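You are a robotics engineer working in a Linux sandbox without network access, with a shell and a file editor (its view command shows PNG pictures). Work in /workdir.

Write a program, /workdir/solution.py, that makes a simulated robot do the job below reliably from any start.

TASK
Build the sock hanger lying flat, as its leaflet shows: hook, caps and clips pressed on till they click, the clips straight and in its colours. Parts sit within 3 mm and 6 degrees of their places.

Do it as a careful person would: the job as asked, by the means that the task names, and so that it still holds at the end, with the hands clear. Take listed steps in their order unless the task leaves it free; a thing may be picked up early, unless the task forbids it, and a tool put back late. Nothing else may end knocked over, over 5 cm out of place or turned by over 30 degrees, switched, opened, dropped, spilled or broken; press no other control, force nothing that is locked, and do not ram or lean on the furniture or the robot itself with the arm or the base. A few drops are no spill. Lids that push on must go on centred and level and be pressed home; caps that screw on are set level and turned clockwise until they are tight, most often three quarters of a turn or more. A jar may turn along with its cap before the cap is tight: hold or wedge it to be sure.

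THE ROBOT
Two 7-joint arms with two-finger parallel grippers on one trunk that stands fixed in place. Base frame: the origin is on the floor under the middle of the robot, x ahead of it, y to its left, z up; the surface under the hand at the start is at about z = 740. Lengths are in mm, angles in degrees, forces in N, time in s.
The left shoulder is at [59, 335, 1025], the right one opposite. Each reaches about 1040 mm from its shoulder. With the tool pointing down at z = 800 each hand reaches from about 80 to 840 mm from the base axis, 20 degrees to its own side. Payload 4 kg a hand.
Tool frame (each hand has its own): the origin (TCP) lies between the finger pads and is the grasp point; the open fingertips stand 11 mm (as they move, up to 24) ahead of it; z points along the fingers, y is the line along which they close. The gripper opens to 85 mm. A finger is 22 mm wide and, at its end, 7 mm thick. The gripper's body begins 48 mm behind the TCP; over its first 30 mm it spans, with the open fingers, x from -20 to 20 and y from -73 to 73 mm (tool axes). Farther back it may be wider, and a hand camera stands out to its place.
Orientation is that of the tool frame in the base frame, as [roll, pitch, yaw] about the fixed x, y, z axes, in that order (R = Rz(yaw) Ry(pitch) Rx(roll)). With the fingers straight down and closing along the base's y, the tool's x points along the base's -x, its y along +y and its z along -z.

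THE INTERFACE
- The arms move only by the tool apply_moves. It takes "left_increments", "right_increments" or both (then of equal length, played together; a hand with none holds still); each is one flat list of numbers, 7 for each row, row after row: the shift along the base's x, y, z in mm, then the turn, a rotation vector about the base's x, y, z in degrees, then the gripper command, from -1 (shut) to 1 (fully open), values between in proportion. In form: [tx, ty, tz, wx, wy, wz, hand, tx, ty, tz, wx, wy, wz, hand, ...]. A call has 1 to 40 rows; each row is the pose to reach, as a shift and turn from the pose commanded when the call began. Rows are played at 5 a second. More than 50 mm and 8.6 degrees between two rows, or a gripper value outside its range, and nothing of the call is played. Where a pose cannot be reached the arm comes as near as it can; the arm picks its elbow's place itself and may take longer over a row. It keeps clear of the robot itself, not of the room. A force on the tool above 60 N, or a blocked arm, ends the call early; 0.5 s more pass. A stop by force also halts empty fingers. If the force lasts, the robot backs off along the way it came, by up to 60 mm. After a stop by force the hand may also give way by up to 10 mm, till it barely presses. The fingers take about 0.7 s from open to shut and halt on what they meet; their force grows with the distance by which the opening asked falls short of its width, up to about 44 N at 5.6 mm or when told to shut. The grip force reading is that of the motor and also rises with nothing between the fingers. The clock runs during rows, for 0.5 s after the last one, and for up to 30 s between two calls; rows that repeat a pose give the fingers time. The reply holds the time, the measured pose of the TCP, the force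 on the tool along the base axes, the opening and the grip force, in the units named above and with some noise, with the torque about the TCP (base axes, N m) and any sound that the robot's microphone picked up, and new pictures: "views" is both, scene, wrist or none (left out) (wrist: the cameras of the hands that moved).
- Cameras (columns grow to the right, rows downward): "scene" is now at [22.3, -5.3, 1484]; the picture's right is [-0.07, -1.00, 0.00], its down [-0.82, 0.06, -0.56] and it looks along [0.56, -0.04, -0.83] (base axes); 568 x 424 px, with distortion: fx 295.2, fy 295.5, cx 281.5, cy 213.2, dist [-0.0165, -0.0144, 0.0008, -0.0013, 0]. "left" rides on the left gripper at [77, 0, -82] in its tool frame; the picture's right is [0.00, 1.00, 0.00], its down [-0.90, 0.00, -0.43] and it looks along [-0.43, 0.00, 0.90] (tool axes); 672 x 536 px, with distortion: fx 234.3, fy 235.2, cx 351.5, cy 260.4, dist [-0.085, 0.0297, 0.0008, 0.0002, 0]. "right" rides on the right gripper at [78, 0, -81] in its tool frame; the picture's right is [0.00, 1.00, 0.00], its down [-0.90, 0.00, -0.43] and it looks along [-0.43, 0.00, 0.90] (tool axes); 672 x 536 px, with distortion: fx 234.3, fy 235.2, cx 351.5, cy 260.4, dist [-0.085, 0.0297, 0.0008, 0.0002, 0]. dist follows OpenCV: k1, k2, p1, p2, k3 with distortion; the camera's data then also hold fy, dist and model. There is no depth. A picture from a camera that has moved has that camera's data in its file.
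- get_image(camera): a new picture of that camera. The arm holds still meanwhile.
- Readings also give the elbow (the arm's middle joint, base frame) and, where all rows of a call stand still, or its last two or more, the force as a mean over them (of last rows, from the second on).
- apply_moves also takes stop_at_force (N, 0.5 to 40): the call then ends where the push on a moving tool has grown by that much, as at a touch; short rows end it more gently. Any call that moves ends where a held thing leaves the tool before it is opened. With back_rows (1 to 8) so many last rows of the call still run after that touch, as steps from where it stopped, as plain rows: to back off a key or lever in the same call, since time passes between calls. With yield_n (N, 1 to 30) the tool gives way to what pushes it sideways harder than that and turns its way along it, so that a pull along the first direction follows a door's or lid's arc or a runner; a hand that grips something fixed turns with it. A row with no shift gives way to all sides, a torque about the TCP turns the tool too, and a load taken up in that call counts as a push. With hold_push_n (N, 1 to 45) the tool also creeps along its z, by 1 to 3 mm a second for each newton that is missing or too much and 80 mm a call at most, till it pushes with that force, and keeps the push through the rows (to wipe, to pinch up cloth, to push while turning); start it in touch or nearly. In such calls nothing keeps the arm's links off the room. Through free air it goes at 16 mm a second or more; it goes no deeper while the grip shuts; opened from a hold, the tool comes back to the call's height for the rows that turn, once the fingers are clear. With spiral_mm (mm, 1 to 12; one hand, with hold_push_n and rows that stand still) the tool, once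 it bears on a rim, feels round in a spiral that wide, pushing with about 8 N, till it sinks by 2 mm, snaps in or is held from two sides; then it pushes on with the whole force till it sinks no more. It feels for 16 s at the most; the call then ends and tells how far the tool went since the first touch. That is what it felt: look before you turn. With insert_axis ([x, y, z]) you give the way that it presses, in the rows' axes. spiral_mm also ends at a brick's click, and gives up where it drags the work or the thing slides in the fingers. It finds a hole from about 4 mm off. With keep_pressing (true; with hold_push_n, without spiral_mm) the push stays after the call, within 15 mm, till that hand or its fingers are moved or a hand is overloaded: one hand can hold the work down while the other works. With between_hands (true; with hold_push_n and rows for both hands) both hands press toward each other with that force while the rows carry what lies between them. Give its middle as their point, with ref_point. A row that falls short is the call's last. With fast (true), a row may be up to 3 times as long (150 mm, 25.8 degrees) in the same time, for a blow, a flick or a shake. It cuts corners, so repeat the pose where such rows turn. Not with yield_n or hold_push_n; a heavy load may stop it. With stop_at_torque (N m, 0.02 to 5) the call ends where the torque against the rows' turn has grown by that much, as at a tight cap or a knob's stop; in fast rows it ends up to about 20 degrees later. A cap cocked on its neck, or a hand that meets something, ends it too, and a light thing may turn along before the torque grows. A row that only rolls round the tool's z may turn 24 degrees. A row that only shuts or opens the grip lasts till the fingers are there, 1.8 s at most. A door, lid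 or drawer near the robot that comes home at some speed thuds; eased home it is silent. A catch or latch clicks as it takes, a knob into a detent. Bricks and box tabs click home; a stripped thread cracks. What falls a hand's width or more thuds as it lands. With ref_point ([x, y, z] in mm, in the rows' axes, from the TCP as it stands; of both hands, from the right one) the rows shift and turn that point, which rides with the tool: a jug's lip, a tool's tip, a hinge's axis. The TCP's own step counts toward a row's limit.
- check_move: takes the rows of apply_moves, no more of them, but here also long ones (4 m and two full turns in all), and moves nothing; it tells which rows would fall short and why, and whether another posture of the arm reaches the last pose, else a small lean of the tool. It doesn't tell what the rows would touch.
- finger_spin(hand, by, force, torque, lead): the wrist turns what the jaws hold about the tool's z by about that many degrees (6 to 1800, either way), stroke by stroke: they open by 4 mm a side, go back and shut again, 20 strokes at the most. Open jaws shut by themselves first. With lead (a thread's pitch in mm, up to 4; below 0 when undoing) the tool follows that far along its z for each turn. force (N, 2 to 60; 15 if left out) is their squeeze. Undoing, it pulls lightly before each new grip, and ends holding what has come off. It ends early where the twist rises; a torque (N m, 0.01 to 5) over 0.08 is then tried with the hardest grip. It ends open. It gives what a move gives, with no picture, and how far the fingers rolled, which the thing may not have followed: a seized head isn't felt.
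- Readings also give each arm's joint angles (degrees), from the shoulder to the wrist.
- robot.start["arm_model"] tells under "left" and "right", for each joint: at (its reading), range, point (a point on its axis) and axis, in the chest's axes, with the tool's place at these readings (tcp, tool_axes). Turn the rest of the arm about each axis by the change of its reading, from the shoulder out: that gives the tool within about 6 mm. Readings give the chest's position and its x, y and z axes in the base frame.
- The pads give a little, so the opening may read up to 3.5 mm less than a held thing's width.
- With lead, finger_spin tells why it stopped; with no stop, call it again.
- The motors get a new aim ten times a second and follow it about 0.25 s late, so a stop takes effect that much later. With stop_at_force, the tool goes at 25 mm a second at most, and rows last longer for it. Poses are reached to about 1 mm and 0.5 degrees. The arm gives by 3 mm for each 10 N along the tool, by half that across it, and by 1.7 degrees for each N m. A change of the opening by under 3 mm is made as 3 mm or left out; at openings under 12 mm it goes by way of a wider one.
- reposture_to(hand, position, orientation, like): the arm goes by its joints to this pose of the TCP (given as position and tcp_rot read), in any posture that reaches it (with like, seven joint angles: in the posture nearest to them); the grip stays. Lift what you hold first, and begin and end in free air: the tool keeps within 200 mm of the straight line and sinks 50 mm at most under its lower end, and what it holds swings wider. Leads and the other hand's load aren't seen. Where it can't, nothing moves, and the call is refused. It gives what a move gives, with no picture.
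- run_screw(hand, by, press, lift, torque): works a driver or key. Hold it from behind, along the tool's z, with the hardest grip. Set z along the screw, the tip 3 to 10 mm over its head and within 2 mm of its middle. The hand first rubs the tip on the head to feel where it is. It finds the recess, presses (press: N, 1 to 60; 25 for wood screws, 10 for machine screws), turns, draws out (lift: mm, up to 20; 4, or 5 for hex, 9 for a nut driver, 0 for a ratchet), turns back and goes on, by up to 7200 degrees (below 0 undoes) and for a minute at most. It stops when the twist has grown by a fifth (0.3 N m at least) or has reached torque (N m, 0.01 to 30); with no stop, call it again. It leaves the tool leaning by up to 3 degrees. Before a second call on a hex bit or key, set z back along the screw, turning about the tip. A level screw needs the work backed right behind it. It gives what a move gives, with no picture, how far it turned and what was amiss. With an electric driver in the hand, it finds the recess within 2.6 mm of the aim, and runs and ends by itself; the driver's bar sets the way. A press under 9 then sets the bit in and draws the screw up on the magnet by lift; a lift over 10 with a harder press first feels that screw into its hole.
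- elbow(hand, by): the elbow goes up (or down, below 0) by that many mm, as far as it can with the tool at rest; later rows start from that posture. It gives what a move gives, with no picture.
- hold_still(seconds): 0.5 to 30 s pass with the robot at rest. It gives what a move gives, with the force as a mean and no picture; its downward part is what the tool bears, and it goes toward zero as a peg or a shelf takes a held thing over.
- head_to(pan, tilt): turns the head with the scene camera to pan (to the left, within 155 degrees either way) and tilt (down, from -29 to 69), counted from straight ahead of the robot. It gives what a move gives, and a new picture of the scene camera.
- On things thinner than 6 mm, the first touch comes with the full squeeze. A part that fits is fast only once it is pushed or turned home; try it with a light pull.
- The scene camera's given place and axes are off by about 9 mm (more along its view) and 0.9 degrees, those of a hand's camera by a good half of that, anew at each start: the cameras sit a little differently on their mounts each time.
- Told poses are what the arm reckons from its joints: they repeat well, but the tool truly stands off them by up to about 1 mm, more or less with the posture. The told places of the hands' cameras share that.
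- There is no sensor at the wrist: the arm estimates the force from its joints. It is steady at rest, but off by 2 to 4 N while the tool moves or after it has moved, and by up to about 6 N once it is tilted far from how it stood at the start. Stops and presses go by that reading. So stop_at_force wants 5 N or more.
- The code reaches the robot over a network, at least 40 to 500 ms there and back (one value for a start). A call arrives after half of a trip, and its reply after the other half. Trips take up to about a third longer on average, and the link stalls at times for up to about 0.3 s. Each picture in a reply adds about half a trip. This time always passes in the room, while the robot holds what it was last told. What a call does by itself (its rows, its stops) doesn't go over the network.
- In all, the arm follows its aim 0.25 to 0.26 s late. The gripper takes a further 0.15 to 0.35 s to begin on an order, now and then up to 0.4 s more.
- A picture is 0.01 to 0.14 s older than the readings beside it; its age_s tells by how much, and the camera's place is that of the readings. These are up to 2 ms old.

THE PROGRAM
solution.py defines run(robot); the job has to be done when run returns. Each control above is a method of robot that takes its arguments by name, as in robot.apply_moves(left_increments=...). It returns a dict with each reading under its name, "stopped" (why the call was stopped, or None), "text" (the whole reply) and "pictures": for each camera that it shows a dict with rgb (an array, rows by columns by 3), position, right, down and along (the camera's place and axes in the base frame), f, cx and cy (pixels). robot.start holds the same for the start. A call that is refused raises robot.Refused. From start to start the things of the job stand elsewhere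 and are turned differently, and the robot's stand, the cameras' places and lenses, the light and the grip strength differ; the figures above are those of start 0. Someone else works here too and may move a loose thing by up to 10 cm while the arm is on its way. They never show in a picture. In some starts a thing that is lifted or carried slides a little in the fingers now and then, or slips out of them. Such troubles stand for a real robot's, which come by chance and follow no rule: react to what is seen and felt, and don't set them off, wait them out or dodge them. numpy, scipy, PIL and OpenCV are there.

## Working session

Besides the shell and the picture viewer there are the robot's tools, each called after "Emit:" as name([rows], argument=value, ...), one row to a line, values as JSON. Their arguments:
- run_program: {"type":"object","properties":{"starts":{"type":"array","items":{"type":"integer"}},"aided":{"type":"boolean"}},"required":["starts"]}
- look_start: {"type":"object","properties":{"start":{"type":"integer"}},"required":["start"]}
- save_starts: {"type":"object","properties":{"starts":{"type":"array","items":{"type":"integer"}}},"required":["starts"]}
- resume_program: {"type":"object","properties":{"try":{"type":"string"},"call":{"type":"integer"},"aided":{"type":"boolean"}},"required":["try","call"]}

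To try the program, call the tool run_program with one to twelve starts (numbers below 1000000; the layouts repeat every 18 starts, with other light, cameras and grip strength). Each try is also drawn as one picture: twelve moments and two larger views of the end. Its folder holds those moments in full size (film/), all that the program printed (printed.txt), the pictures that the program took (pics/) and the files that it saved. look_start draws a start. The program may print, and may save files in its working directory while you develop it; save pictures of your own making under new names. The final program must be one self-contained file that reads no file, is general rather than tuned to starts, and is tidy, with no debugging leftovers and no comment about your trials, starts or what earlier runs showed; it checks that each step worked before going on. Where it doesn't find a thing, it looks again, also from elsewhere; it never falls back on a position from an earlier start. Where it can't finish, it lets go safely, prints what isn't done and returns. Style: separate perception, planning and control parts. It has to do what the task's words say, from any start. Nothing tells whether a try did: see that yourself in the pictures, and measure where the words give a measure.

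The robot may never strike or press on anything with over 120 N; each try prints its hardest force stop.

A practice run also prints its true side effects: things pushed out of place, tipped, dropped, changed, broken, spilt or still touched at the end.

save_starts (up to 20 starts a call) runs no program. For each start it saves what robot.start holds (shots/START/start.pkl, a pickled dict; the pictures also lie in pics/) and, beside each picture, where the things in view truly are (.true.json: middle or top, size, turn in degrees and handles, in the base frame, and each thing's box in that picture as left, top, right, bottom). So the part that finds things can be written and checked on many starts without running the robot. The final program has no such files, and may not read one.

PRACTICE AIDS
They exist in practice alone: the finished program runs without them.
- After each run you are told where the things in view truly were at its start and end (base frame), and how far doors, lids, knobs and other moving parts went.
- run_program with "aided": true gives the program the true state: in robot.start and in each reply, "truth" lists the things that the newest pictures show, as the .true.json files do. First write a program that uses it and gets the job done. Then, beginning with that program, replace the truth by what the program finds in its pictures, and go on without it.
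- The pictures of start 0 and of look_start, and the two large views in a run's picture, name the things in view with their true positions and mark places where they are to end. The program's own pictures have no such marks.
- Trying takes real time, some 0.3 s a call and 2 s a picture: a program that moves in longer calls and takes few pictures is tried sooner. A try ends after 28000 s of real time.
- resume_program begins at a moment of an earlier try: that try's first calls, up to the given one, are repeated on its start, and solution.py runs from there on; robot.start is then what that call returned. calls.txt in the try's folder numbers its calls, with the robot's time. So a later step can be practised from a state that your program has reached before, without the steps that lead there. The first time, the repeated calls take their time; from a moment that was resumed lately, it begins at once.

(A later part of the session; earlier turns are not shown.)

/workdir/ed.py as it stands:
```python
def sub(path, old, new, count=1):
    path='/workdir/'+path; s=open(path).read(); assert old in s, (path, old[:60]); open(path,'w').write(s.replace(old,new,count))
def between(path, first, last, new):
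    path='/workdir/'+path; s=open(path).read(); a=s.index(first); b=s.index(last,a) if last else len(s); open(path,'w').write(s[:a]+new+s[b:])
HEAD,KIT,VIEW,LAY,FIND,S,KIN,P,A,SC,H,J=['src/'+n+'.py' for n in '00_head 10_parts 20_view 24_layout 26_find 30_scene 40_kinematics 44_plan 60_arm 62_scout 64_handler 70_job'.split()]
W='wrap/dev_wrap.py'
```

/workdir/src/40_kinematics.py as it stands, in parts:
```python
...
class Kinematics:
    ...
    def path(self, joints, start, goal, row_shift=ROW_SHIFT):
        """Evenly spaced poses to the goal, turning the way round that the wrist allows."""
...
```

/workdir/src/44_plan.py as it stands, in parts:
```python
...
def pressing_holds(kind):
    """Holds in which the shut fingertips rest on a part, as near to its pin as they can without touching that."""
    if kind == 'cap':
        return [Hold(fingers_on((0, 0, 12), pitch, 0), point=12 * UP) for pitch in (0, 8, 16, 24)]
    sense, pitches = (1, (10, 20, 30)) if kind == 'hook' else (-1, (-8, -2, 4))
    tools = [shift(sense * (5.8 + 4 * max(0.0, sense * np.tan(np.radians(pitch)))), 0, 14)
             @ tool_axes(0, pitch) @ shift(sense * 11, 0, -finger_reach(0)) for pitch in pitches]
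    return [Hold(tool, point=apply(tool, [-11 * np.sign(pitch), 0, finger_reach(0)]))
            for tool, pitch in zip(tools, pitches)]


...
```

```bash
cd /workdir && cat src/64_handler.py
```

```text
# ======================================================================================
# Control: handling the parts
# ======================================================================================

PIN_DEPTH = 8.0  # how far a part goes down its pin


class Handler:
    """Picks parts up, lays them down, mounts and straightens them with the working arm."""

    def __init__(self, arms, scene):
        self.arms, self.scene = arms, scene

    @property
    def arm(self):
        return self.arms.working

    def rise(self):
        self.arm.move(self.arm.raised(self.arm.pose, self.scene.level), row_shift=15)

    def check_load(self, view):
        """Sees how the held part really lies in the fingers. Returns whether that is plain."""
        arm = self.arm
        part = find_held(view, arm.held)
        if part.score > 0.45:
            arm.grasp.grip = inverse(arm.pose) @ part.pose
        return part.score > 0.45

    def grip(self, grasp):
        """Comes down round a part and shuts the fingers on it."""
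        arm, part, above = self.arm, grasp.part, shift(z=24 + grasp.sink) @ grasp.tool
        arm.opening = grasp.opening
        arm.go(arm.raised(above, self.scene.level), above, then=[grasp.tool])
        short = arm.lower(shift(z=grasp.sink) @ grasp.tool, 4)
        if short > 2:  # the force reading errs in motion, so a touch counts only if it comes again
            arm.move(shift(z=4) @ arm.pose)
            short = arm.lower(shift(z=grasp.sink) @ grasp.tool, 2)
        if short < 2 and grasp.sink > 0.5:
            arm.set_opening(grasp.width + SNUG_GAP)
            short = arm.lower(grasp.tool, 2) / 2
        if short > 2:
            raise Trouble(f'the fingers met something at the {part.name}')
        arm.set_opening(0)
        if not grasp.holds(arm.width) or arm.width > grasp.opening - 2:
            raise Trouble(f'the fingers missed the {part.name}')

    def pick(self, grasp):
        arm, scene, part = self.arm, self.scene, grasp.part
        part.misses += 1
        self.grip(grasp)
        missed_by = inverse(grasp.tool) @ arm.pose
        grasp.grip = shift(0, missed_by[1, 3], 0) @ inverse(missed_by) @ grasp.grip
        if part.kind not in FACES and scene.relief(scene.built()).crowds(part):
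            self.ease_off_work(grasp)
        arm.grasp = grasp
        scene.take(part)
        arm.move(shift(z=8) @ arm.pose, arm.raised(arm.pose, scene.level), row_shift=20)

    def ease_off_work(self, grasp):
        """Lifts a part that lies by the hanger a little, and puts it back if the hanger comes along."""
        arm, scene, part, start = self.arm, self.scene, grasp.part, self.arm.pose
        arm.move(shift(z=20) @ start, row_shift=5)
        if scene.work_lies_still(arm.look(), replace(part, pose=arm.pose @ grasp.grip)):
            return
        arm.lower(start, 3)
        self.let_go()
        if part.slot and distance(part.pose, scene.place(part.slot)) < 4:  # it was pressed home, though not heard
            scene.fill(part.slot, part)
        raise Trouble(f'the {part.name} is caught on the hanger')

    def nudge(self, plan):
        """Slides a part along under the shut fingertips."""
        arm, part, above = self.arm, plan.part, shift(z=14) @ plan.tool
        part.nudges, part.misses, self.scene.fresh = part.nudges + 1, 0, []
        arm.opening = 0
        arm.go(arm.raised(above, self.scene.level), above, then=[plan.tool])
        if arm.lower(shift(z=-12) @ plan.tool, 2) > 1:
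            arm.play(arm.rows([arm.pose, shift(*plan.stroke) @ arm.pose], 4), hold_push_n=TOUCH_FORCE)
            part.pose = shift(*plan.stroke) @ part.pose
        self.rise()

    def move_work(self, plan):
        """Lifts the hanger off whatever lies within it, and sets it down elsewhere."""
        arm, scene, lift = self.arm, self.scene, shift(z=REMOVAL_HEIGHT)
        start, goal = plan.grasp.tool, plan.motion @ plan.grasp.tool
        arm.go(lift @ start, then=[start, lift @ start, lift @ goal, goal])
        self.grip(plan.grasp)
        arm.move(lift @ start, lift @ goal, shift(z=20) @ goal, row_shift=12)
        arm.lower(goal, 3)
        for rail in scene.rails:
            rail.pose = plan.motion @ rail.pose
        for part in scene.loose:
            part.misses = part.nudges = part.failures = 0
        self.let_go()

    def let_go(self, gap=RELEASE_GAP):
        """Opens the fingers a little, and draws them back and up; one that lies under the part slides out level."""
        arm = self.arm
        arm.set_opening(arm.width + gap)
        arm.grasp = None
        backward = -arm.pose[:3, 2]
        if lies_sideways(arm.pose):
            goals = [shift(z=2.5) @ arm.pose, shift(*26 * backward[:2], 4) @ arm.pose]
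        else:
            goals = [shift(*22 * backward if backward[2] < 0.85 else 14 * UP) @ arm.pose]
        arm.move(*goals, arm.raised(goals[-1], self.scene.level), row_shift=15)

    def lay_down(self, target):
        """Carries the held part to a pose on the board and lets it go there."""
        arm, scene, grasp = self.arm, self.scene, self.arm.grasp
        part, handling, tool = grasp.part, grasp.handling, target @ inverse(grasp.grip)
        over, landed = arm.raised(tool, scene.level), handling.landing(part.kind, target, scene.level)
        if over[2, 3] > arm.pose[2, 3] + 12:
            arm.try_going(at_height(arm.pose, over[2, 3]))
        arm.go(over, then=[tool])
        view = arm.look()
        self.check_load(view)
        part.pose = arm.held.pose
        scene.observe(view, apply(landed, MIDDLES[part.kind]), 100, arm.held)
        if scene.obstacles(part).space(apply(landed, CLOUDS[part.kind])).min() < 3:
            raise Trouble(f'something lies where the {part.name} was to go')
        tool = let_go_at(grasp, target, scene.level) @ inverse(grasp.grip)
        arm.move(shift(z=22) @ tool)
        arm.lower(shift(z=-5 * lies_sideways(tool)) @ tool, 4)
        part.pose, part.rest = handling.landing(part.kind, arm.held.pose, scene.level), handling.rest
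        part.doubted = False
        scene.loose.append(part)
        scene.fresh, scene.passed_on = [], part
        self.let_go(handling.gap)

    def thread(self, start, goal, tries):
        """Lowers an eye from just above its pin to well down it. Returns whether it went on."""
        arm, search = self.arm, PinSearch()
        for _ in range(tries):
            offset = shift(*search.next_offset())
            arm.settle(offset @ start)
            if arm.lower(offset @ goal, 1.5) < 0.62 * (start[2, 3] - goal[2, 3] - 3):
                return True
            search.missed(place_of(arm.pose) - place_of(start))
            arm.move(shift(z=start[2, 3] - arm.pose[2, 3] + 1) @ arm.pose)
        return False

    def thread_link(self, slot, tries):
        """Tilts the link onto the bar's pin first, then draws the bar along till the frame's pin fits too."""
        arm, scene = self.arm, self.scene
        seat, tool = scene.place(slot), inverse(arm.grasp.grip)
        pin = apply(scene.bar.pose, [0, slot.seat[1, 3], END_PIN_TOP])
        tilted = turn(z=heading(seat)) @ turn(y=-5) @ shift(RAIL_SPACING / 2)
        start, goal = (shift(*pin + height * UP) @ tilted @ tool for height in (3, -5.5))
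        arm.move(shift(z=6) @ start, row_shift=20)
        if not self.thread(start, goal, tries):
            return False
        pin = apply(seat, [-RAIL_SPACING / 2, 0, pin[2] - seat[2, 3] - 5.5])
        if not self.thread(shift(*pin) @ tilted @ tool, shift(z=0.5) @ seat @ tool, 2 * tries):
            return False
        arm.lower(at_height(arm.pose, (seat @ tool)[2, 3]), 1.5)
        return True

    def bring_onto_pin(self, slot):
        """Holds the part beside its pin, sees where both are, and threads it."""
        arm, scene, intended = self.arm, self.scene, self.arm.grasp.grip
        rails = [scene.frame, scene.bar] if slot.kind == 'link' else [scene.rail(slot.base)]
        for tries in (3, 5, 8):
            hover = hover_pose(slot, scene.place(slot)) @ inverse(arm.grasp.grip)
            arm.go(arm.raised(hover, scene.level), hover, then=[scene.place(slot) @ inverse(arm.grasp.grip)])
            view = arm.look()
            if not self.check_load(view) or slope(inverse(intended) @ arm.grasp.grip) > MOST_SAG[slot.kind]:
                raise Trouble(f'the part for {slot.name} is held badly')
            if min([scene.track(view, rail, arm.held) for rail in rails]) < 0.5:
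                raise Trouble('the work has moved')
            seat = scene.place(slot) @ inverse(arm.grasp.grip)
            lowest = shift(z=4 if slot.kind == 'hook' else 0) @ seat
            if headroom(scene.obstacles(None), lowest, hand_points(arm.width, arm.width + RELEASE_GAP, -1)) < 0:
                raise Trouble(f'the fingers have no room at {slot.name}')
            if slot.kind == 'link':
                done = self.thread_link(slot, tries)
            else:
                arm.move(at_height(seat, hover[2, 3]), row_shift=20)
                done = self.thread(shift(z=PIN_DEPTH + 3) @ seat, seat, tries)
            if done:
                return
            self.rise()
        raise Trouble(f"the pin for {slot.name} wasn't found")

    def look_at_seat(self, slot):
        """A picture of the part under the hand, and how that lies in its place: None if it isn't seen there."""
        self.arm.set_opening(FULL_OPENING)
        view = self.arm.look()
        if self.scene.track(view, self.scene.rail(slot.base)) < 0.5:
            raise Trouble('the work has moved')
        return view, self.scene.seat_error(view, slot)

    def hover_over(self, slot, holds):
        """Brings either hand over a part. Returns the first of the holds that it can take from there."""
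        scene = self.scene
        relief = scene.relief([part for part in scene.others(None) if part.slot is not slot])
        for hold, arm in itertools.product(holds, self.arms):
            tool, straight = scene.swung(slot) @ hold.tool, scene.place(slot) @ hold.tool
            if headroom(relief, tool, hand_points(hold.opening, hold.opening, 1)) > 0 and arm.reach.allows(tool, 30):
                if self.arms.use(arm.side).try_going(arm.raised(tool, scene.level), then=[tool, straight]):
                    return hold
        raise Trouble(f'neither hand gets at {slot.name}')

    def press_with_fingertips(self, slot):
        """Presses a part that sits on its pin with the shut fingertips. It swivels only till then."""
        while True:
            hold = self.hover_over(slot, pressing_holds(slot.kind))
            error = self.look_at_seat(slot)[1]
            if error is None or np.hypot(*error[:2, 3]) > 3:
                raise Trouble(f"the part for {slot.name} isn't on its pin")
            if slot.kind == 'cap' or abs(slot.askew) < STRAIGHT[slot.kind] or slot.turns >= MOST_TURNS:
                break
            self.straighten(slot)
        arm, place = self.arm, self.scene.swung(slot)
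        arm.clicked = False
        arm.set_opening(0)
        arm.settle(shift(z=12) @ place @ hold.tool)
        if arm.lower(shift(z=-3) @ place @ hold.tool, 1.5) < 7:
            arm.press(apply(place, hold.point))

    def straighten(self, slot):
        """Grips a part that sits on its pin as it lies, and turns it straight."""
        scene, slot.turns = self.scene, slot.turns + 1
        hold = self.hover_over(slot, squaring_holds(slot.kind))
        self.look_at_seat(slot)
        arm, tool = self.arm, scene.swung(slot) @ hold.tool
        arm.set_opening(hold.opening)
        arm.settle(shift(z=18) @ tool)
        if arm.lower(tool, 3) > 2:
            raise Trouble(f'the fingers met something at {slot.name}')
        arm.set_opening(0)
        arm.move(at_height(scene.place(slot) @ hold.tool, arm.pose[2, 3]), row_shift=3)
        slot.askew = 0.0
        if slot.kind == 'link':
            scene.bar.pose = scene.place(scene.slot_of('bar'))
        self.let_go()

    def mount(self, slot):
        """Brings the held part onto its pin, presses it home and checks it."""
        arm, scene, part = self.arm, self.scene, self.arm.grasp.part
        arm.clicked = False
        self.bring_onto_pin(slot)
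        if slot.kind in ('cap', 'clip'):
            arm.lower(at_height(arm.pose, (scene.place(slot) @ inverse(arm.grasp.grip))[2, 3] - 2), 1.5)
            arm.press((place_of(scene.place(slot)) + place_of(arm.pose)) / 2)
        part.pose, part.slot, slot.askew = scene.place(slot), slot, 0.0
        scene.loose.append(part)
        if arm.clicked:
            scene.fill(slot, part)
        self.let_go()
        if slot.kind == 'link':
            view, error = self.look_at_seat(slot)
            if not scene.lies_on_pins(view, slot, error):
                raise Trouble(f"{slot.name} doesn't lie on its pins")
            return scene.fill(slot, part)
        if not slot.filled:
            self.press_with_fingertips(slot)
            if not self.arm.clicked:
                raise Trouble(f"{slot.name} didn't click")
            scene.fill(slot, part)
            self.rise()
        self.look_at_seat(slot)

    def free_hand(self):
        """After trouble: lifts the hand clear, and finds out whether it still holds its part."""
        arm, scene = self.arm, self.scene
        if arm.grasp:
            arm.set_opening(0)
        if arm.grasp and not arm.grasp.holds(arm.width):
            scene.loose += [scene.frame] * (arm.grasp.part is scene.frame)
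            arm.grasp = None
        if not arm.grasp and arm.opening == 0 and arm.width > 2:
            arm.set_opening(arm.width + RELEASE_GAP)
        with suppress(Trouble):
            self.rise()

    def set_down(self):
        """Lowers whatever is held till it touches, and lets it go."""
        arm = self.arm
        if arm.grasp:
            underside = apply(arm.held.pose, HULLS[arm.held.kind])[:, 2].min()
            arm.lower(shift(z=self.scene.level - BOARD_THICKNESS - underside) @ arm.pose, 4)
            self.let_go()
```

```bash
cd /workdir && cat src/70_job.py
```

```text
# ======================================================================================
# Control: the job
# ======================================================================================

MOST_TROUBLES, MOST_STEPS, MOST_INSPECTIONS = 25, 250, 6
BUILDING_SLACK = 4.0  # till the hanger is complete, its links may lie so many times more askew


class Builder:
    """Looks, plans and acts, one part at a time, till the hanger is built."""

    def __init__(self, robot, arms, scout):
        self.refusal, self.arms, self.scout, self.scene = robot.Refused, arms, scout, scout.scene
        self.planner = Planner(self.scene, {arm.side: arm.reach for arm in arms})
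        self.handler = Handler(arms, self.scene)
        self.part = None  # the one being dealt with
        self.errors, self.inspections = None, 0  # how the parts of the built hanger lay when last seen

    def search(self, slots):
        names = {f'{slot.colour} {slot.kind}' for slot in slots}
        known = [part for part in self.scene.loose if part.name in names]
        for part in known:
            part.failures, part.misses = part.failures + 1, 0
        if not self.scout.search([part.middle for part in known],
                                 lambda: self.planner.next_plan(slots, self.arms.working.side)):
            raise Trouble(f'no {" or ".join(sorted(names))} can be found and taken')

    def advance(self, slots):
        """Takes one step toward filling the slots."""
        scene, planner = self.scene, self.planner
        for part in scene.loose:
            if part.kind == slots[0].kind and part.kind in FACES and planner.in_place(part):
                self.part = part
                return scene.fill(slots[0], part) if part in scene.fresh else self.scout.look_at(part, part.yaw + 90)
        plan = planner.next_plan(slots, self.arms.working.side)
        if plan is None:
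            return self.search(slots)
        if isinstance(plan, Removal):
            return self.move_work()
        link = planner.link_to_turn(BUILDING_SLACK)
        if link and isinstance(plan, Plan) and plan.slot:
            return self.square(link)
        self.part = plan.part
        if plan.side != self.arms.working.side or self.part not in scene.fresh:
            self.arms.use(plan.side)
            return self.scout.look_at(self.part, heading(plan.tool @ DOWN))
        if isinstance(plan, Nudge):
            return self.handler.nudge(plan)
        self.handler.pick(plan.grasp)
        return self.handler.mount(plan.slot) if plan.slot else self.handler.lay_down(plan.target)

    def move_work(self):
        """Takes the hanger to its new site, if a fresh look shows that to be clear."""
        self.scout.review()
        self.scout.review_site(self.planner.site)
        plan = self.planner.make_room(both_sides(self.arms.working.side))
        if isinstance(plan, Removal):
            self.planner.site = None
            self.arms.use(plan.side)
            self.handler.move_work(plan)
            self.scout.review()

    def square(self, link):
        self.handler.straighten(link)
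        self.scout.review()

    def touch_up(self):
        """Inspects the built hanger and squares it if need be. Returns whether nothing more is to be done."""
        self.errors = self.scout.inspect()
        link = self.planner.link_to_turn(1 + 0.25 * self.inspections)
        self.inspections += 1
        if link is None or self.inspections >= MOST_INSPECTIONS:
            return True
        self.square(link)
        return False

    def recover(self, attempt):
        """After trouble: lays down what is held, and looks again at all that may have changed."""
        scene, arm = self.scene, self.arms.working
        below = np.r_[arm.pose[:2, 3], scene.level]
        self.handler.free_hand()
        if attempt > 1:
            arm.untangle()
        if attempt > 3:
            self.handler.set_down()
        if arm.grasp:
            self.handler.lay_down(self.planner.resting_place(arm.grasp, arm.side))
        self.scout.review()
        self.arms.use(arm.side)
        self.scout.look_around(below, 230, 170)
        scene.fresh = []

    def step(self):
        """Does the next thing. Returns whether the job is finished."""
        self.part = None
        for rail in self.planner.strayed_rails():
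            self.scene.loosen(rail)
        slots = self.scene.next_slots()
        if not slots:
            return self.touch_up()
        self.advance(slots)
        return False

    def build(self):
        troubles, in_a_row = 0, 0
        for _ in range(MOST_STEPS):
            try:
                if in_a_row:
                    self.recover(in_a_row)
                    in_a_row = 0
                if self.step():
                    return
            except (Trouble, self.refusal) as trouble:
                troubles, in_a_row = troubles + 1, in_a_row + 1
                print(f'Trouble: {trouble}')
                if troubles > MOST_TROUBLES:
                    raise Trouble('too much went wrong') from trouble
                if self.part:
                    self.part.failures += 1
                    self.part.doubted = bool(self.arms.working.grasp) or self.part.failures > 1
                    self.part = None
        raise Trouble('the job makes no headway')

    def undone(self):
        if self.scene.next_slots():
            return [slot.name for slot in self.scene.slots if not slot.filled]
        if self.errors is None:
            return ['the final check']
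        return [f'the straight seat of {slot.name}' for slot, error in self.errors.items() if not sits_well(error)]


def run(robot):
    arms = Arms(robot)
    scout = Scout(arms)
    try:
        scout.explore()
    except (Trouble, robot.Refused) as trouble:
        print(f'Stopped: {trouble}\nNot done: the whole hanger')
        return
    builder = Builder(robot, arms, scout)
    for stage in (builder.build, builder.handler.set_down, builder.handler.free_hand, arms.park):
        try:
            stage()
        except (Trouble, robot.Refused) as trouble:
            print(f'Stopped: {trouble}')
    undone = builder.undone()
    print('Not done: ' + ', '.join(undone) if undone else 'The sock hanger is built.')
```

```bash
cd /workdir && cat src/00_head.py src/60_arm.py src/62_scout.py && cat tx/hook.py && cat rs.py
```

```text
"""Builds the sock hanger that the leaflet shows, with the two hand cameras as the only eyes.

Lengths are in mm, angles in degrees, forces in N. A pose is a 4 x 4 matrix.
"""
import itertools
from contextlib import suppress
from dataclasses import dataclass, field, replace
from functools import cached_property, lru_cache

import cv2
import numpy as np
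from scipy.spatial import ConvexHull, cKDTree
from scipy.spatial.transform import Rotation


# ======================================================================================
# Geometry
# ======================================================================================

SIDES = ('left', 'right')
UP = np.array([0.0, 0.0, 1.0])


def shift(x=0.0, y=0.0, z=0.0):
    pose = np.eye(4)
    pose[:3, 3] = x, y, z
    return pose


def turn(x=0.0, y=0.0, z=0.0):
    """The pose that turns by a rotation vector."""
    pose = np.eye(4)
    pose[:3, :3] = cv2.Rodrigues(np.radians([x, y, z]).astype(float))[0]
    return pose


def rotation_vector(pose):
    return Rotation.from_matrix(pose[:3, :3]).as_rotvec(degrees=True)


def inverse(pose):
    return np.linalg.inv(pose)


def apply(pose, points):
    return np.asarray(points, float) @ pose[:3, :3].T + pose[:3, 3]


def place_of(pose):
    return pose[:3, 3].copy()


def at_height(pose, z):
    return shift(z=z - pose[2, 3]) @ pose


def turned_about(pose, point, vector):
    return shift(*point) @ turn(*vector) @ shift(*-np.asarray(point)) @ pose


def halfway(first, second):
    middle = (place_of(first) + place_of(second)) / 2
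    return turned_about(shift(*middle - place_of(first)) @ first, middle, rotation_vector(second @ inverse(first)) / 2)


def heading(pose):
    """The turn of a pose about the vertical, whatever its tilt."""
    return np.degrees(np.arctan2(pose[1, 0] - pose[0, 1], pose[0, 0] + pose[1, 1]))


def slope(pose):
    """How far a pose's z leans from the vertical."""
    return np.degrees(np.arccos(np.clip(pose[2, 2], -1.0, 1.0)))


def wrap(angle):
    return (angle + 180.0) % 360.0 - 180.0


def distance(a, b):
    """The level distance between two poses."""
    return float(np.hypot(*(a[:2, 3] - b[:2, 3])))


DOWN = turn(x=180)


def tool_axes(yaw=0.0, pitch=0.0, roll=0.0):
    """Fingers down, the camera toward yaw; pitch leans the fingertips toward the camera's side."""
    return turn(z=yaw) @ turn(y=-pitch) @ turn(x=roll) @ DOWN


class Trouble(Exception):
    """A step did not go as planned."""


# ======================================================================================
# Control: one arm
# ======================================================================================

PRESS_FORCES, TOUCH_FORCE, LET_UP_FORCE = (32, 45), 8, 2


class Arm:
    """Moves one arm, and keeps track of what it reads and holds."""

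    def __init__(self, robot, side):
        self.robot, self.side, self.camera = robot, side, Camera()
        self.kinematics = Kinematics(robot.start, side)
        self.reach = Reach(self.kinematics, side)
        self.clicked, self.grasp = False, None
        self.read(robot.start)
        self.aim, self.opening = self.pose, FULL_OPENING

    def read(self, reply):
        self.pose = shift(*reply[self.side + '_position'])
        self.pose[:3, :3] = Rotation.from_euler('xyz', reply[self.side + '_tcp_rot'], degrees=True).as_matrix()
        self.joints = np.array(reply[self.side + '_joint angles'], float)
        self.width = reply[self.side + '_width']
        self.clicked |= any(sound in str(reply.get('heard')) for sound in ('snap', 'click'))

    @property
    def held(self):
        """The part in the fingers, where it is now."""
        return self.grasp and replace(self.grasp.part, pose=self.pose @ self.grasp.grip)

    def look(self):
        return View(self.robot.get_image(camera=self.side)['pictures'][self.side], self.camera, self.pose, self.width)

    def play(self, poses, **options):
        """Plays poses as rows. Returns why the arm stopped early, or None."""
        grip = float(np.clip(2 * self.opening / FULL_OPENING - 1, -1, 1))
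        stopped = None
        while poses and not stopped:
            rows = []
            for pose in poses[:40]:
                twist = rotation_vector(pose @ inverse(self.aim))
                if rows and np.linalg.norm(twist) > 165:
                    break
                rows.append([*(pose[:3, 3] - self.aim[:3, 3]), *twist, grip])
            reply = self.robot.apply_moves(**{self.side + '_increments': np.ravel(rows).tolist()}, **options)
            self.read(reply)
            self.aim, poses = poses[len(rows) - 1], poses[len(rows):]
            stopped = reply['stopped'] or ('out of reach' if 'out of reach' in reply['text'] else None)
        # The next rows count from here, which makes up for the arm's steady lag but not for its scatter.
        self.aim = self.pose if stopped or 'hold_push_n' in options else halfway(self.aim, self.pose)
        return stopped

    def rows(self, goals, row_shift=ROW_SHIFT):
        """Poses through the goals; the arm dwells at each, so that it cuts no corner."""
        poses, joints = [self.aim], self.joints
        for goal in goals:
            leg = self.kinematics.path(joints, poses[-1], goal, row_shift)
            poses += leg + [goal] * (1 if goal is goals[-1] else 2)
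            for pose in leg if goal is not goals[-1] else ():
                followed = self.kinematics.follow(joints, pose)
                joints = joints if followed is None else followed
        return poses[1:]

    def check(self, stopped):
        if self.grasp and not self.grasp.holds(self.width):
            raise Trouble(f'the {self.grasp.part.name} has slipped out of the fingers')
        if stopped:
            raise Trouble(f'the {self.side} arm was stopped: {stopped}')

    def move(self, *goals, row_shift=ROW_SHIFT):
        """Goes straight through the goals in free air."""
        self.check(self.play(self.rows(goals, row_shift)))

    def reposture(self, pose, joints):
        angles = Rotation.from_matrix(pose[:3, :3]).as_euler('xyz', degrees=True)
        self.read(self.robot.reposture_to(hand=self.side, position=pose[:3, 3].tolist(), orientation=angles.tolist(),
                                          like=joints.tolist()))
        self.aim = self.pose

    def try_going(self, *goals, then=()):
        """Goes to the goals by a way that leaves the arm able to go on. Returns whether there is one."""
        load = apply(self.grasp.grip, HULLS[self.grasp.part.kind][::4]) if self.grasp else np.zeros((0, 3))
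        route = self.reach.route(self.joints, list(goals), list(then), load)
        for posture, leg in route or ():
            if posture is not None:
                self.reposture(self.pose, posture)
            self.move(*leg)
        return route is not None

    def go(self, *goals, then=()):
        if not self.try_going(*goals, then=then):
            raise Trouble(f'the {self.side} arm finds no way')

    def untangle(self):
        """Goes to the neutral pose; from a posture that leaves no way with room to spare, by the shortest one."""
        try:
            self.go(self.reach.neutral)
        except Trouble:
            self.play(self.rows([self.reach.neutral], 15))
            self.reposture(self.reach.neutral, self.reach.postures[0])

    def raised(self, pose, level):
        """A pose, lifted till the hand and its load are clear of all that lies on the board."""
        points = hand_points(0, FULL_OPENING)
        if self.grasp:
            points = np.vstack([points, apply(self.grasp.grip, HULLS[self.grasp.part.kind])])
        return shift(z=max(0.0, level + CARRY_HEIGHT - apply(pose, points)[:, 2].min())) @ pose

    def set_opening(self, opening):
        self.opening = opening
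        self.play([self.aim])

    def settle(self, goal):
        """Goes to a near pose, and once more from a little higher if it wasn't reached closely."""
        self.move(goal, row_shift=12)
        if distance(self.pose, goal) > 0.6:
            self.move(shift(z=4) @ goal, goal)

    def lower(self, goal, row_shift):
        """Goes toward a goal till something is touched. Returns how far above the goal the hand stays."""
        stopped = self.play(self.rows([goal], row_shift), stop_at_force=TOUCH_FORCE)
        self.check(None if stopped and 'force' in stopped else stopped)
        return self.pose[2, 3] - goal[2, 3]

    def press(self, point):
        """Pushes straight down at a point that the hand is touching, harder till it clicks, and lets up.

        The arm bends aside under the load, so it is led against that bend: else it would drag the work along.
        """
        travel, twist = self.kinematics.give(self.joints, point - place_of(self.pose))
        axis, load = travel / np.linalg.norm(travel), TOUCH_FORCE / 2
        for force in (*PRESS_FORCES, LET_UP_FORCE):
            if self.clicked and force > load:
                continue
            turns = np.outer(np.minimum(np.arange(1, 9) / 4, 1), twist * (force - load) / -axis[2])
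            poses = [turned_about(self.aim, place_of(self.aim), vector) for vector in turns]
            if self.play(poses, hold_push_n=force, insert_axis=axis.tolist()):
                return
            load = force


class Arms:
    """The two arms: one works while the other is parked."""

    def __init__(self, robot):
        self.both = {side: Arm(robot, side) for side in SIDES}
        self.working = self.both['right']

    def __iter__(self):
        """The working arm, then the other."""
        return iter(sorted(self.both.values(), key=lambda arm: arm is not self.working))

    def set_room(self, **changes):
        for arm in self:
            arm.reach.set_room(**changes)

    def park(self):
        self.working.go(self.working.reach.parking)

    def use(self, side):
        if side != self.working.side:
            self.park()
            self.working = self.both[side]
        return self.working


# ======================================================================================
# Control: taking the cameras to where they see what is needed
# ======================================================================================

INSPECTION_STOPS = np.array([[85, 0, 0], [-40, 85, 0], [-40, -85, 0], [-125, -85, 0], [-125, 85, 0]])  # frame's axes


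class Scout:
    """Builds up the scene and keeps it up to date."""

    def __init__(self, arms):
        self.arms, self.scene, self.searches = arms, None, 0

    def view_of(self, point, gap, yaws=(0,), pitch=12.0, roll=0.0, ray=-27.0):
        """A picture of a point by the working hand, or None if it can't get there."""
        arm = self.arms.working
        arm.opening = FULL_OPENING
        for yaw in yaws:
            for pose in arm.reach.viewpoints(np.asarray(point, float), gap, yaw, pitch, roll, ray):
                if arm.try_going(arm.raised(pose, self.scene.level)):
                    return arm.look()
        return None

    def view_by_either(self, *arguments, **options):
        for arm in self.arms:
            self.arms.use(arm.side)
            view = self.view_of(*arguments, **options)
            if view:
                return view
        return None

    def find_workplace(self):
        for ahead, pitch in ((380, 20), (420, 35), (400, 5)):
            views = []
            for arm in self.arms:
                arm.go(shift(ahead, 280 * arm.reach.outward, 1000) @ tool_axes(0, pitch))
                views.append(arm.look())
            board = find_board(views)
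            if board is None:
                continue
            for view in views:
                view.camera.cast = measure_cast(view, board)
            frame = find_rail(views, board, 'frame', 'white')
            if frame is not None:
                return Scene(board, 40.0, frame)
        raise Trouble('the board with the frame is nowhere to be seen')

    def survey(self, side):
        """Looks over one half of the table, and learns from the frame how that hand's camera sits."""
        scene, arm = self.scene, self.arms.use(side)
        outward, first_mount = arm.reach.outward, arm.camera.mount
        for _ in range(3):
            views = [self.view_of(apply(scene.board, [ahead, 280 * outward, 0]), 330, pitch=pitch, ray=-pitch)
                     for ahead, pitch in ((-30, 0), (70, 15))]
            views += [self.view_of(apply(scene.frame.pose, [25, 0, 10]), gap, [yaw * outward], 10, roll * outward, -10)
                      for gap, yaw, roll in ((250, -70, 0), (250, 60, 0), (220, 0, -25), (160, 0, 0), (300, 0, 0))]
            views = [view for view in views if view]
            frame, found = calibrate(views, scene.frame.pose)
            if found > 0.8:
                arm.camera.calibrated = True
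                scene.frame.pose = frame
                return views
            arm.camera.mount = first_mount
            frame = find_rail(views[-1:], scene.board, 'frame', 'white')
            scene.frame.pose = scene.frame.pose if frame is None else frame
        raise Trouble(f"the {side} camera's pictures of the frame don't agree")

    def read_leaflet(self):
        """Finds the leaflet and reads the clips' colours from it."""
        scene = self.scene
        for aside in (0, -120, 120):
            view = self.view_of(apply(scene.board, [190, aside, 0]), 260, pitch=18, ray=0)
            scene.leaflet = view and find_leaflet(view, scene.board)
            if scene.leaflet is None:
                continue
            self.arms.set_room(leaflet=scene.leaflet, leaflet_width=LEAFLET_WIDTH + 20)
            scene.observe(view, apply(scene.board, [190, aside, 0]), 250)
            plan = apply(scene.leaflet, on_leaflet(PLAN_MIDDLE, 30.0))
            for arm, gap in itertools.product(self.arms, (180, 160, 200)):
                self.arms.use(arm.side)
                view = self.view_of(plan, gap, [heading(scene.leaflet)], pitch=20, ray=5)
                leaflet = view and find_leaflet(view, scene.board)
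                colours = leaflet is not None and read_colours(view, leaflet)
                if colours:
                    return colours
        raise Trouble("the leaflet can't be read")

    def explore(self):
        """Finds the board, the leaflet and the parts."""
        scene = self.scene = self.find_workplace()
        self.arms.set_room(middle=scene.board[1, 3], half_width=TABLE_WIDTH / 2 - 10,
                           leaflet=scene.board @ shift(BOARD_DEPTH / 2 + 40, 0, -BOARD_THICKNESS))
        for arm, other in itertools.permutations(self.arms):
            arm.reach.set_room(other_hand=place_of(other.reach.parking) + [30, 0, 0])
        views, levels = [], []
        for side in SIDES:
            views += self.survey(side)
            levels.append(scene.frame.pose[2, 3] + FACE_SEEMS_LOWER)
        scene.board = level_fit(views, BOARD, 'wood', at_height(scene.board, np.mean(levels)), [10, 5, 3])[0]
        scene.rim = find_rim(views, scene.board)
        scene.frame.pose = at_height(scene.frame.pose, scene.level)
        scene.steps = building_steps(*self.read_leaflet())
        for view in views:
            height = view.pose[2, 3] - scene.level
            if height > 270:
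                scene.observe(view, place_of(view.pose), 0.95 * height)
        scene.fresh = []

    def look_around(self, point, gap, radius, yaw=0.0):
        """Brings what is known around a point up to date. Returns the picture, or None."""
        scene, view = self.scene, self.view_of(point, gap, yaw + np.array([0, 45, -45, 90, -90, 180]))
        if not view:
            return None
        if scene.relief(scene.built()).space(np.asarray(point)) < 25 and not scene.work_lies_still(view):
            raise Trouble('the work has moved')
        scene.observe(view, point, radius)
        return view

    def look_at(self, part, yaw):
        if part is self.scene.frame:
            self.review()
            self.scene.fresh = [part]
        elif not self.look_around(part.middle, 290 if part.kind == 'bar' else 185, 110, yaw):
            raise Trouble(f"the {part.name} can't be seen")

    def overviews(self, site):
        """Pictures from above of the hanger's site, each from elsewhere, and the point that they look at."""
        middle = apply(site, [-40, 0, 0])
        for gap, yaw in ((290, 0), (350, 30), (350, -30)):
            view = self.view_by_either(middle, gap, [yaw, yaw + 45, yaw - 45], pitch=10, ray=-18)
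            if view:
                yield view, middle

    def review(self):
        """Looks at the whole work."""
        for view, middle in self.overviews(self.scene.frame.pose):
            if self.scene.locate_work(view):
                return self.scene.observe(view, middle, 240)
        raise Trouble("the work can't be found")

    def review_site(self, site):
        for view, middle in self.overviews(site):
            return self.scene.observe(view, middle, 240)
        raise Trouble("the new site can't be seen")

    def search(self, first_stops, is_enough):
        """Goes over the table, each time from elsewhere, till enough is known. Returns whether it is."""
        self.searches += 1
        stops = [apply(self.scene.board, [x, y, 0]) for y in (0, 220, 440, -220, -440) for x in (-120, 20, 170)]
        for point in first_stops + stops:
            self.arms.use(nearer_side(point))
            self.look_around(point, 250 - 25 * (self.searches % 3), 170, yaw=40 * (self.searches % 3 - 1))
            if is_enough():
                return True
        return False

    def inspect(self):
        """Looks closely at the built hanger. Returns how each part lies in its place: None if it isn't seen there."""
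        scene, errors, shears = self.scene, {}, []
        stops = apply(scene.frame.pose, INSPECTION_STOPS)
        nearest = {slot: np.argmin(np.linalg.norm(stops - apply(scene.place(slot), MIDDLES[slot.kind]), axis=1))
                   for slot in scene.slots if slot.kind not in FACES}
        for number, stop in enumerate(stops):
            view = self.view_by_either(stop, 200, heading(scene.frame.pose) + np.array([0, 30, -30]), ray=-12)
            slots = [slot for slot in nearest if nearest[slot] == number]
            found = {rail.kind: scene.track(view, rail) if view else 0.0 for rail in (scene.frame, scene.bar)}
            if min(found[slot.base] for slot in slots) < 0.5:
                raise Trouble('the work has moved')
            if min(found.values()) > 0.7 and any(slot.kind == 'link' for slot in slots):
                shears.append(scene.offset(scene.bar))
            errors.update({slot: scene.seat_error(view, slot) for slot in slots})
        if not shears:
            raise Trouble("the bar and the frame can't be seen together")
        bar = scene.slot_of('bar')
        errors[bar] = halfway(shears[0], shears[-1])
        scene.bar.pose = scene.place(bar) @ errors[bar]
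        return errors
PRESS_FORCES = (27,)
def build(self):
    h, sc = self.handler, self.scene; slot = sc.slot_of('hook')
    part = next(p for p in sc.loose if p.kind == 'hook'); part.slot = slot
    res = {}
    for rep in range(7):
        for x, pitch in ((6.5, 10), (10, 10), (6.2, 4), (16.5, 10)):
            tool = shift(x, 0, 14) @ tool_axes(0, pitch) @ shift(11, 0, -finger_reach(0))
            hold = Hold(tool, point=np.array([x, 0, 14.0]))
            if abs(slot.askew) > 8: h.straighten(slot)
            h.hover_over(slot, [hold]); h.look_at_seat(slot); before = slot.askew
            arm, place = h.arm, sc.swung(slot); f0 = sc.frame.pose
            arm.set_opening(0); arm.settle(shift(z=12) @ place @ hold.tool)
            gap = arm.lower(shift(z=-3) @ place @ hold.tool, 1.5)
            arm.press(apply(place, hold.point))
            h.rise(); h.look_at_seat(slot)
            res.setdefault((x, pitch), []).append((slot.askew - before, *(inverse(f0) @ sc.frame.pose)[:2, 3]))
            if arm.clicked: break
        if arm.clicked: print('clicked'); break
    for k, v in res.items(): print(k, np.array(v).T.round(1).tolist())
Builder.build = build
Builder.undone = lambda self: []
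"""rs.py RUN CALL [extra] : solution.py that takes up the state of the last picture up to CALL"""
import sys,pickle,glob,base64,subprocess
d=sorted(glob.glob(f'runs/*{sys.argv[1]}*'))[-1]; call=int(sys.argv[2]); L=pickle.load(open(d+'/looks.pkl','rb'))
looks=[l for l in L['looks'] if l['n']<=call+1]
state=dict(start={k:L['start'][k] for k in ('arm_model','chest position')},scene=looks[-1]['scene'],side=looks[-1]['side'],
  cams={s:[(l['mount'],l['cast']) for l in looks if l['side']==s][-1] for s in ('left','right')})
subprocess.run(['./build.sh','MOST_TROUBLES = 8; MOST_STEPS = 60'])
open('solution.py','a').write(f"STATE = pickle.loads(__import__('base64').b64decode({base64.b64encode(pickle.dumps(state))!r}))\n"+open('wrap/resume.py').read()+(open(sys.argv[3]).read() if len(sys.argv)>3 else ''))
```

```bash
cd /workdir && cp -r src src_bak4 && python3 - <<'E'
import sys; sys.path.insert(0,'/workdir')
from ed import *
sub(P,"(1, (10, 20, 30)) if kind == 'hook'","(1, (4, 10, 20, 30)) if kind == 'hook'")
E
cat tx/short.py; cat wrap/resume.py; for s in 75 78 79 80; do echo == $s; ./lg 043_start$s g hook | head -14; done
```

```text
MOST_STEPS = 16
_kin = Kinematics.__init__
Kinematics.__init__ = lambda self, start, side: _kin(self, STATE['start'], side)
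def explore(self):
    S = STATE['scene']; sc = self.scene = Scene(S['board'], S['rim'], S['frame']); sc.leaflet = S['leaflet']
    sc.loose = [sc.frame if q[0] == 'frame' else Part(*q) for q in S['loose']]
    cs = [c for c, _ in S['slots']]; sc.steps = building_steps(cs[-12:-6], cs[-6:])
    for s, (c, fl) in zip(sc.slots, S['slots']): s.filled = fl
    if S['bar'] is not None: sc.bar = Part('bar', 'teal', S['bar'])
    self.arms.set_room(middle=sc.board[1, 3], half_width=TABLE_WIDTH / 2 - 10, leaflet=sc.leaflet, leaflet_width=LEAFLET_WIDTH + 20)
    for arm, other in itertools.permutations(self.arms):
        arm.reach.set_room(other_hand=place_of(other.reach.parking) + [30, 0, 0])
        arm.camera.mount, arm.camera.cast = STATE['cams'][arm.side]; arm.camera.calibrated = True
    self.arms.working = self.arms.both[STATE['side']]
Scout.explore = explore
== 75
79: new teal hook r0 [711.8 -291.0 748.7 h66.2] s0.85
141:< next_plan Plan(right G(teal hook r0 [711.8 -291.0 748.7 h66.2] s0.85 tool[710.9 -293.1 781.7 y66.2 p12.0 r-0.0] w15.0 o31.0) -> <the hook>) (0.0s)
142:> look_at teal hook r0 [711.8 -291.0 748.7 h66.2] s0.85 66.17
146: fresh teal hook r0 [711.3 -291.3 748.7 h66.4] s0.86 moved [-0.49 -0.31 0. ]
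148:< next_plan Plan(right G(teal hook r0 [711.3 -291.3 748.7 h66.4] s0.86 tool[710.4 -293.4 781.7 y66.4 p12.0 r-0.0] w15.0 o31.0) -> <the hook>) (0.0s)
149:> pick G(teal hook r0 [711.3 -291.3 748.7 h66.4] s0.86 tool[710.4 -293.4 781.7 y66.4 p12.0 r-0.0] w15.0 o31.0)
154: !! TROUBLE the teal hook has slipped out of the fingers
167: new teal hook r0 [709.2 -295.8 748.7 h66.0] s0.75
169:< next_plan Plan(right G(teal hook r0 [709.2 -295.8 748.7 h66.0] s0.75 tool[708.3 -297.9 781.7 y66.0 p12.0 r-0.0] w15.0 o31.0) -> <the hook>) (0.0s)
170:> look_at teal hook r0 [709.2 -295.8 748.7 h66.0] s0.75 65.96
174: fresh teal hook r0 [708.5 -296.6 748.7 h65.2] s0.85 moved [-0.65 -0.82 0. ]
176:< next_plan Plan(right G(teal hook r0 [708.5 -296.6 748.7 h65.2] s0.85 tool[707.6 -298.7 781.7 y65.2 p12.0 r-0.0] w15.0 o31.0) -> <the hook>) (0.0s)
177:> pick G(teal hook r0 [708.5 -296.6 748.7 h65.2] s0.85 tool[707.6 -298.7 781.7 y65.2 p12.0 r-0.0] w15.0 o31.0)
182:> mount <the hook>
== 78
55: new teal hook r0 [827.0 -181.1 h120.7] s0.84
197:< next_plan Plan(left G(teal hook r0 [827.3 -180.7 h120.6] s0.84 tool[797.7 -130.5 774.6 y-59.4 p42.0 r-0.0] w51.4 o77.4) -> [542.8 -102.3 h60.0]) (0.3s)
199:> look_at teal hook r0 [827.3 -180.7 h120.6] s0.84 -59.37
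203: fresh teal hook r0 [826.3 -180.2 h120.6] s0.81 moved [-1.08 0.44 0. ]
205:< next_plan Plan(left G(teal hook r0 [826.3 -180.2 h120.6] s0.81 tool[796.6 -130.1 774.6 y-59.4 p42.0 r-0.0] w51.4 o77.4) -> [542.8 -102.3 h60.0]) (0.2s)
206:> pick G(teal hook r0 [826.3 -180.2 h120.6] s0.81 tool[796.6 -130.1 774.6 y-59.4 p42.0 r-0.0] w51.4 o77.4)
218: held teal hook r0 [542.3 -101.4 791.7 h59.9 t2.3] s0.75 moved [ 0.52 -0.17 0.24] [-0.23 -2.28 0.13]
225:< next_plan Plan(left G(teal hook r0 [543.0 -102.4 h60.1] s0.81 tool[541.0 -105.9 782.6 y60.1 p20.0 r-0.0] w15.0 o31.0) -> <the hook>) (0.0s)
226:> look_at teal hook r0 [543.0 -102.4 h60.1] s0.81 60.06
233: fresh teal hook r0 [542.7 -103.6 h60.0] s0.87 moved [-0.31 -1.18 -0. ]
235:< next_plan Plan(left G(teal hook r0 [542.7 -103.6 h60.0] s0.87 tool[540.7 -107.1 782.6 y60.0 p20.0 r-0.0] w15.0 o31.0) -> <the hook>) (0.0s)
236:> pick G(teal hook r0 [542.7 -103.6 h60.0] s0.87 tool[540.7 -107.1 782.6 y60.0 p20.0 r-0.0] w15.0 o31.0)
243:> mount <the hook>
246: held teal hook r0 [679.0 -64.5 770.3 h-0.1 t2.7] s0.72 moved [ 0.55 0.09 -0.53] [-0.06 -2.65 -0.36]
== 79
54: new teal hook r0 [765.2 -49.3 748.8 h-101.4] s0.84
138:< next_plan Plan(right G(teal hook r0 [765.2 -48.8 748.8 h-101.4] s0.89 tool[754.6 -100.7 772.9 y78.6 p8.0 r-0.0] w51.4 o77.4) -> [518.4 -193.4 748.8 h0.0]) (0.3s)
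140:> look_at teal hook r0 [765.2 -48.8 748.8 h-101.4] s0.89 78.60
144: fresh teal hook r0 [765.3 -48.5 748.8 h-101.4] s0.84 moved [0.18 0.27 0. ]
146:< next_plan Plan(right G(teal hook r0 [765.3 -48.5 748.8 h-101.4] s0.84 tool[754.8 -100.5 772.9 y78.6 p8.0 r-0.0] w51.4 o77.4) -> [518.4 -193.4 748.8 h0.0]) (0.2s)
147:> pick G(teal hook r0 [765.3 -48.5 748.8 h-101.4] s0.84 tool[754.8 -100.5 772.9 y78.6 p8.0 r-0.0] w51.4 o77.4)
155: held teal hook r0 [518.7 -193.1 790.7 h-0.2 t0.8] s0.86 moved [ 0.05 0.64 -0.83] [ 0.02 -0.82 -0.02]
193:< next_plan Plan(right G(teal hook r0 [517.5 -194.4 748.8 h0.6] s0.78 tool[515.2 -194.4 781.9 y0.6 p12.0 r-0.0] w15.0 o31.0) -> <the hook>) (0.0s)
194:> look_at teal hook r0 [517.5 -194.4 748.8 h0.6] s0.78 0.63
198: fresh teal hook r0 [517.7 -194.4 748.8 h0.4] s0.83 moved [ 0.22 -0.08 0. ]
200:< next_plan Plan(right G(teal hook r0 [517.7 -194.4 748.8 h0.4] s0.83 tool[515.4 -194.5 781.9 y0.4 p12.0 r-0.0] w15.0 o31.0) -> <the hook>) (0.0s)
201:> pick G(teal hook r0 [517.7 -194.4 748.8 h0.4] s0.83 tool[515.4 -194.5 781.9 y0.4 p12.0 r-0.0] w15.0 o31.0)
206:> mount <the hook>
209: held teal hook r0 [628.4 33.9 769.9 h0.2 t3.0] s0.65 moved [ 0.38 -0.43 -0.81] [-0.19 -3.19 0.31]
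== 80
53: new teal hook r0 [737.3 -151.9 740.3 h87.9 t12.3] s0.62
141:< next_plan Plan(right G(teal hook r0 [736.6 -152.0 740.3 h88.2 t12.3] s0.64 tool[740.0 -102.3 773.0 y88.2 p8.0 r-0.0] w53.1 o79.1) -> [468.3 -59.8 h0.0]) (0.2s)
142:> look_at teal hook r0 [736.6 -152.0 740.3 h88.2 t12.3] s0.64 88.23
146: fresh teal hook r0 [735.4 -151.8 740.3 h86.2 t12.3] s0.64 moved [-1.23 0.24 0. ]
148:< next_plan Plan(right G(teal hook r0 [735.4 -151.8 740.3 h86.2 t12.3] s0.64 tool[740.6 -102.2 773.0 y86.2 p8.0 r-0.0] w53.1 o79.1) -> [468.3 -59.8 h0.0]) (0.2s)
149:> pick G(teal hook r0 [735.4 -151.8 740.3 h86.2 t12.3] s0.64 tool[740.6 -102.2 773.0 y86.2 p8.0 r-0.0] w53.1 o79.1)
153: !! TROUBLE the fingers missed the teal hook
166: fresh teal hook r0 [764.1 -150.6 740.3 h90.4] s0.84 moved [28.69 1.18 -0.06]
169:< next_plan Plan(right G(teal hook r0 [764.1 -150.6 740.3 h90.4] s0.84 tool[764.1 -152.9 773.3 y90.4 p12.0 r-0.0] w15.0 o31.0) -> <the hook>) (0.1s)
170:> look_at teal hook r0 [764.1 -150.6 740.3 h90.4] s0.84 90.38
174: fresh teal hook r0 [764.3 -150.7 740.3 h90.1] s0.84 moved [ 0.16 -0.07 0. ]
176:< next_plan Plan(right G(teal hook r0 [764.3 -150.7 740.3 h90.1] s0.84 tool[764.3 -153.0 773.3 y90.1 p12.0 r-0.0] w15.0 o31.0) -> <the hook>) (0.0s)
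177:> pick G(teal hook r0 [764.3 -150.7 740.3 h90.1] s0.84 tool[764.3 -153.0 773.3 y90.1 p12.0 r-0.0] w15.0 o31.0)
182:> mount <the hook>
```

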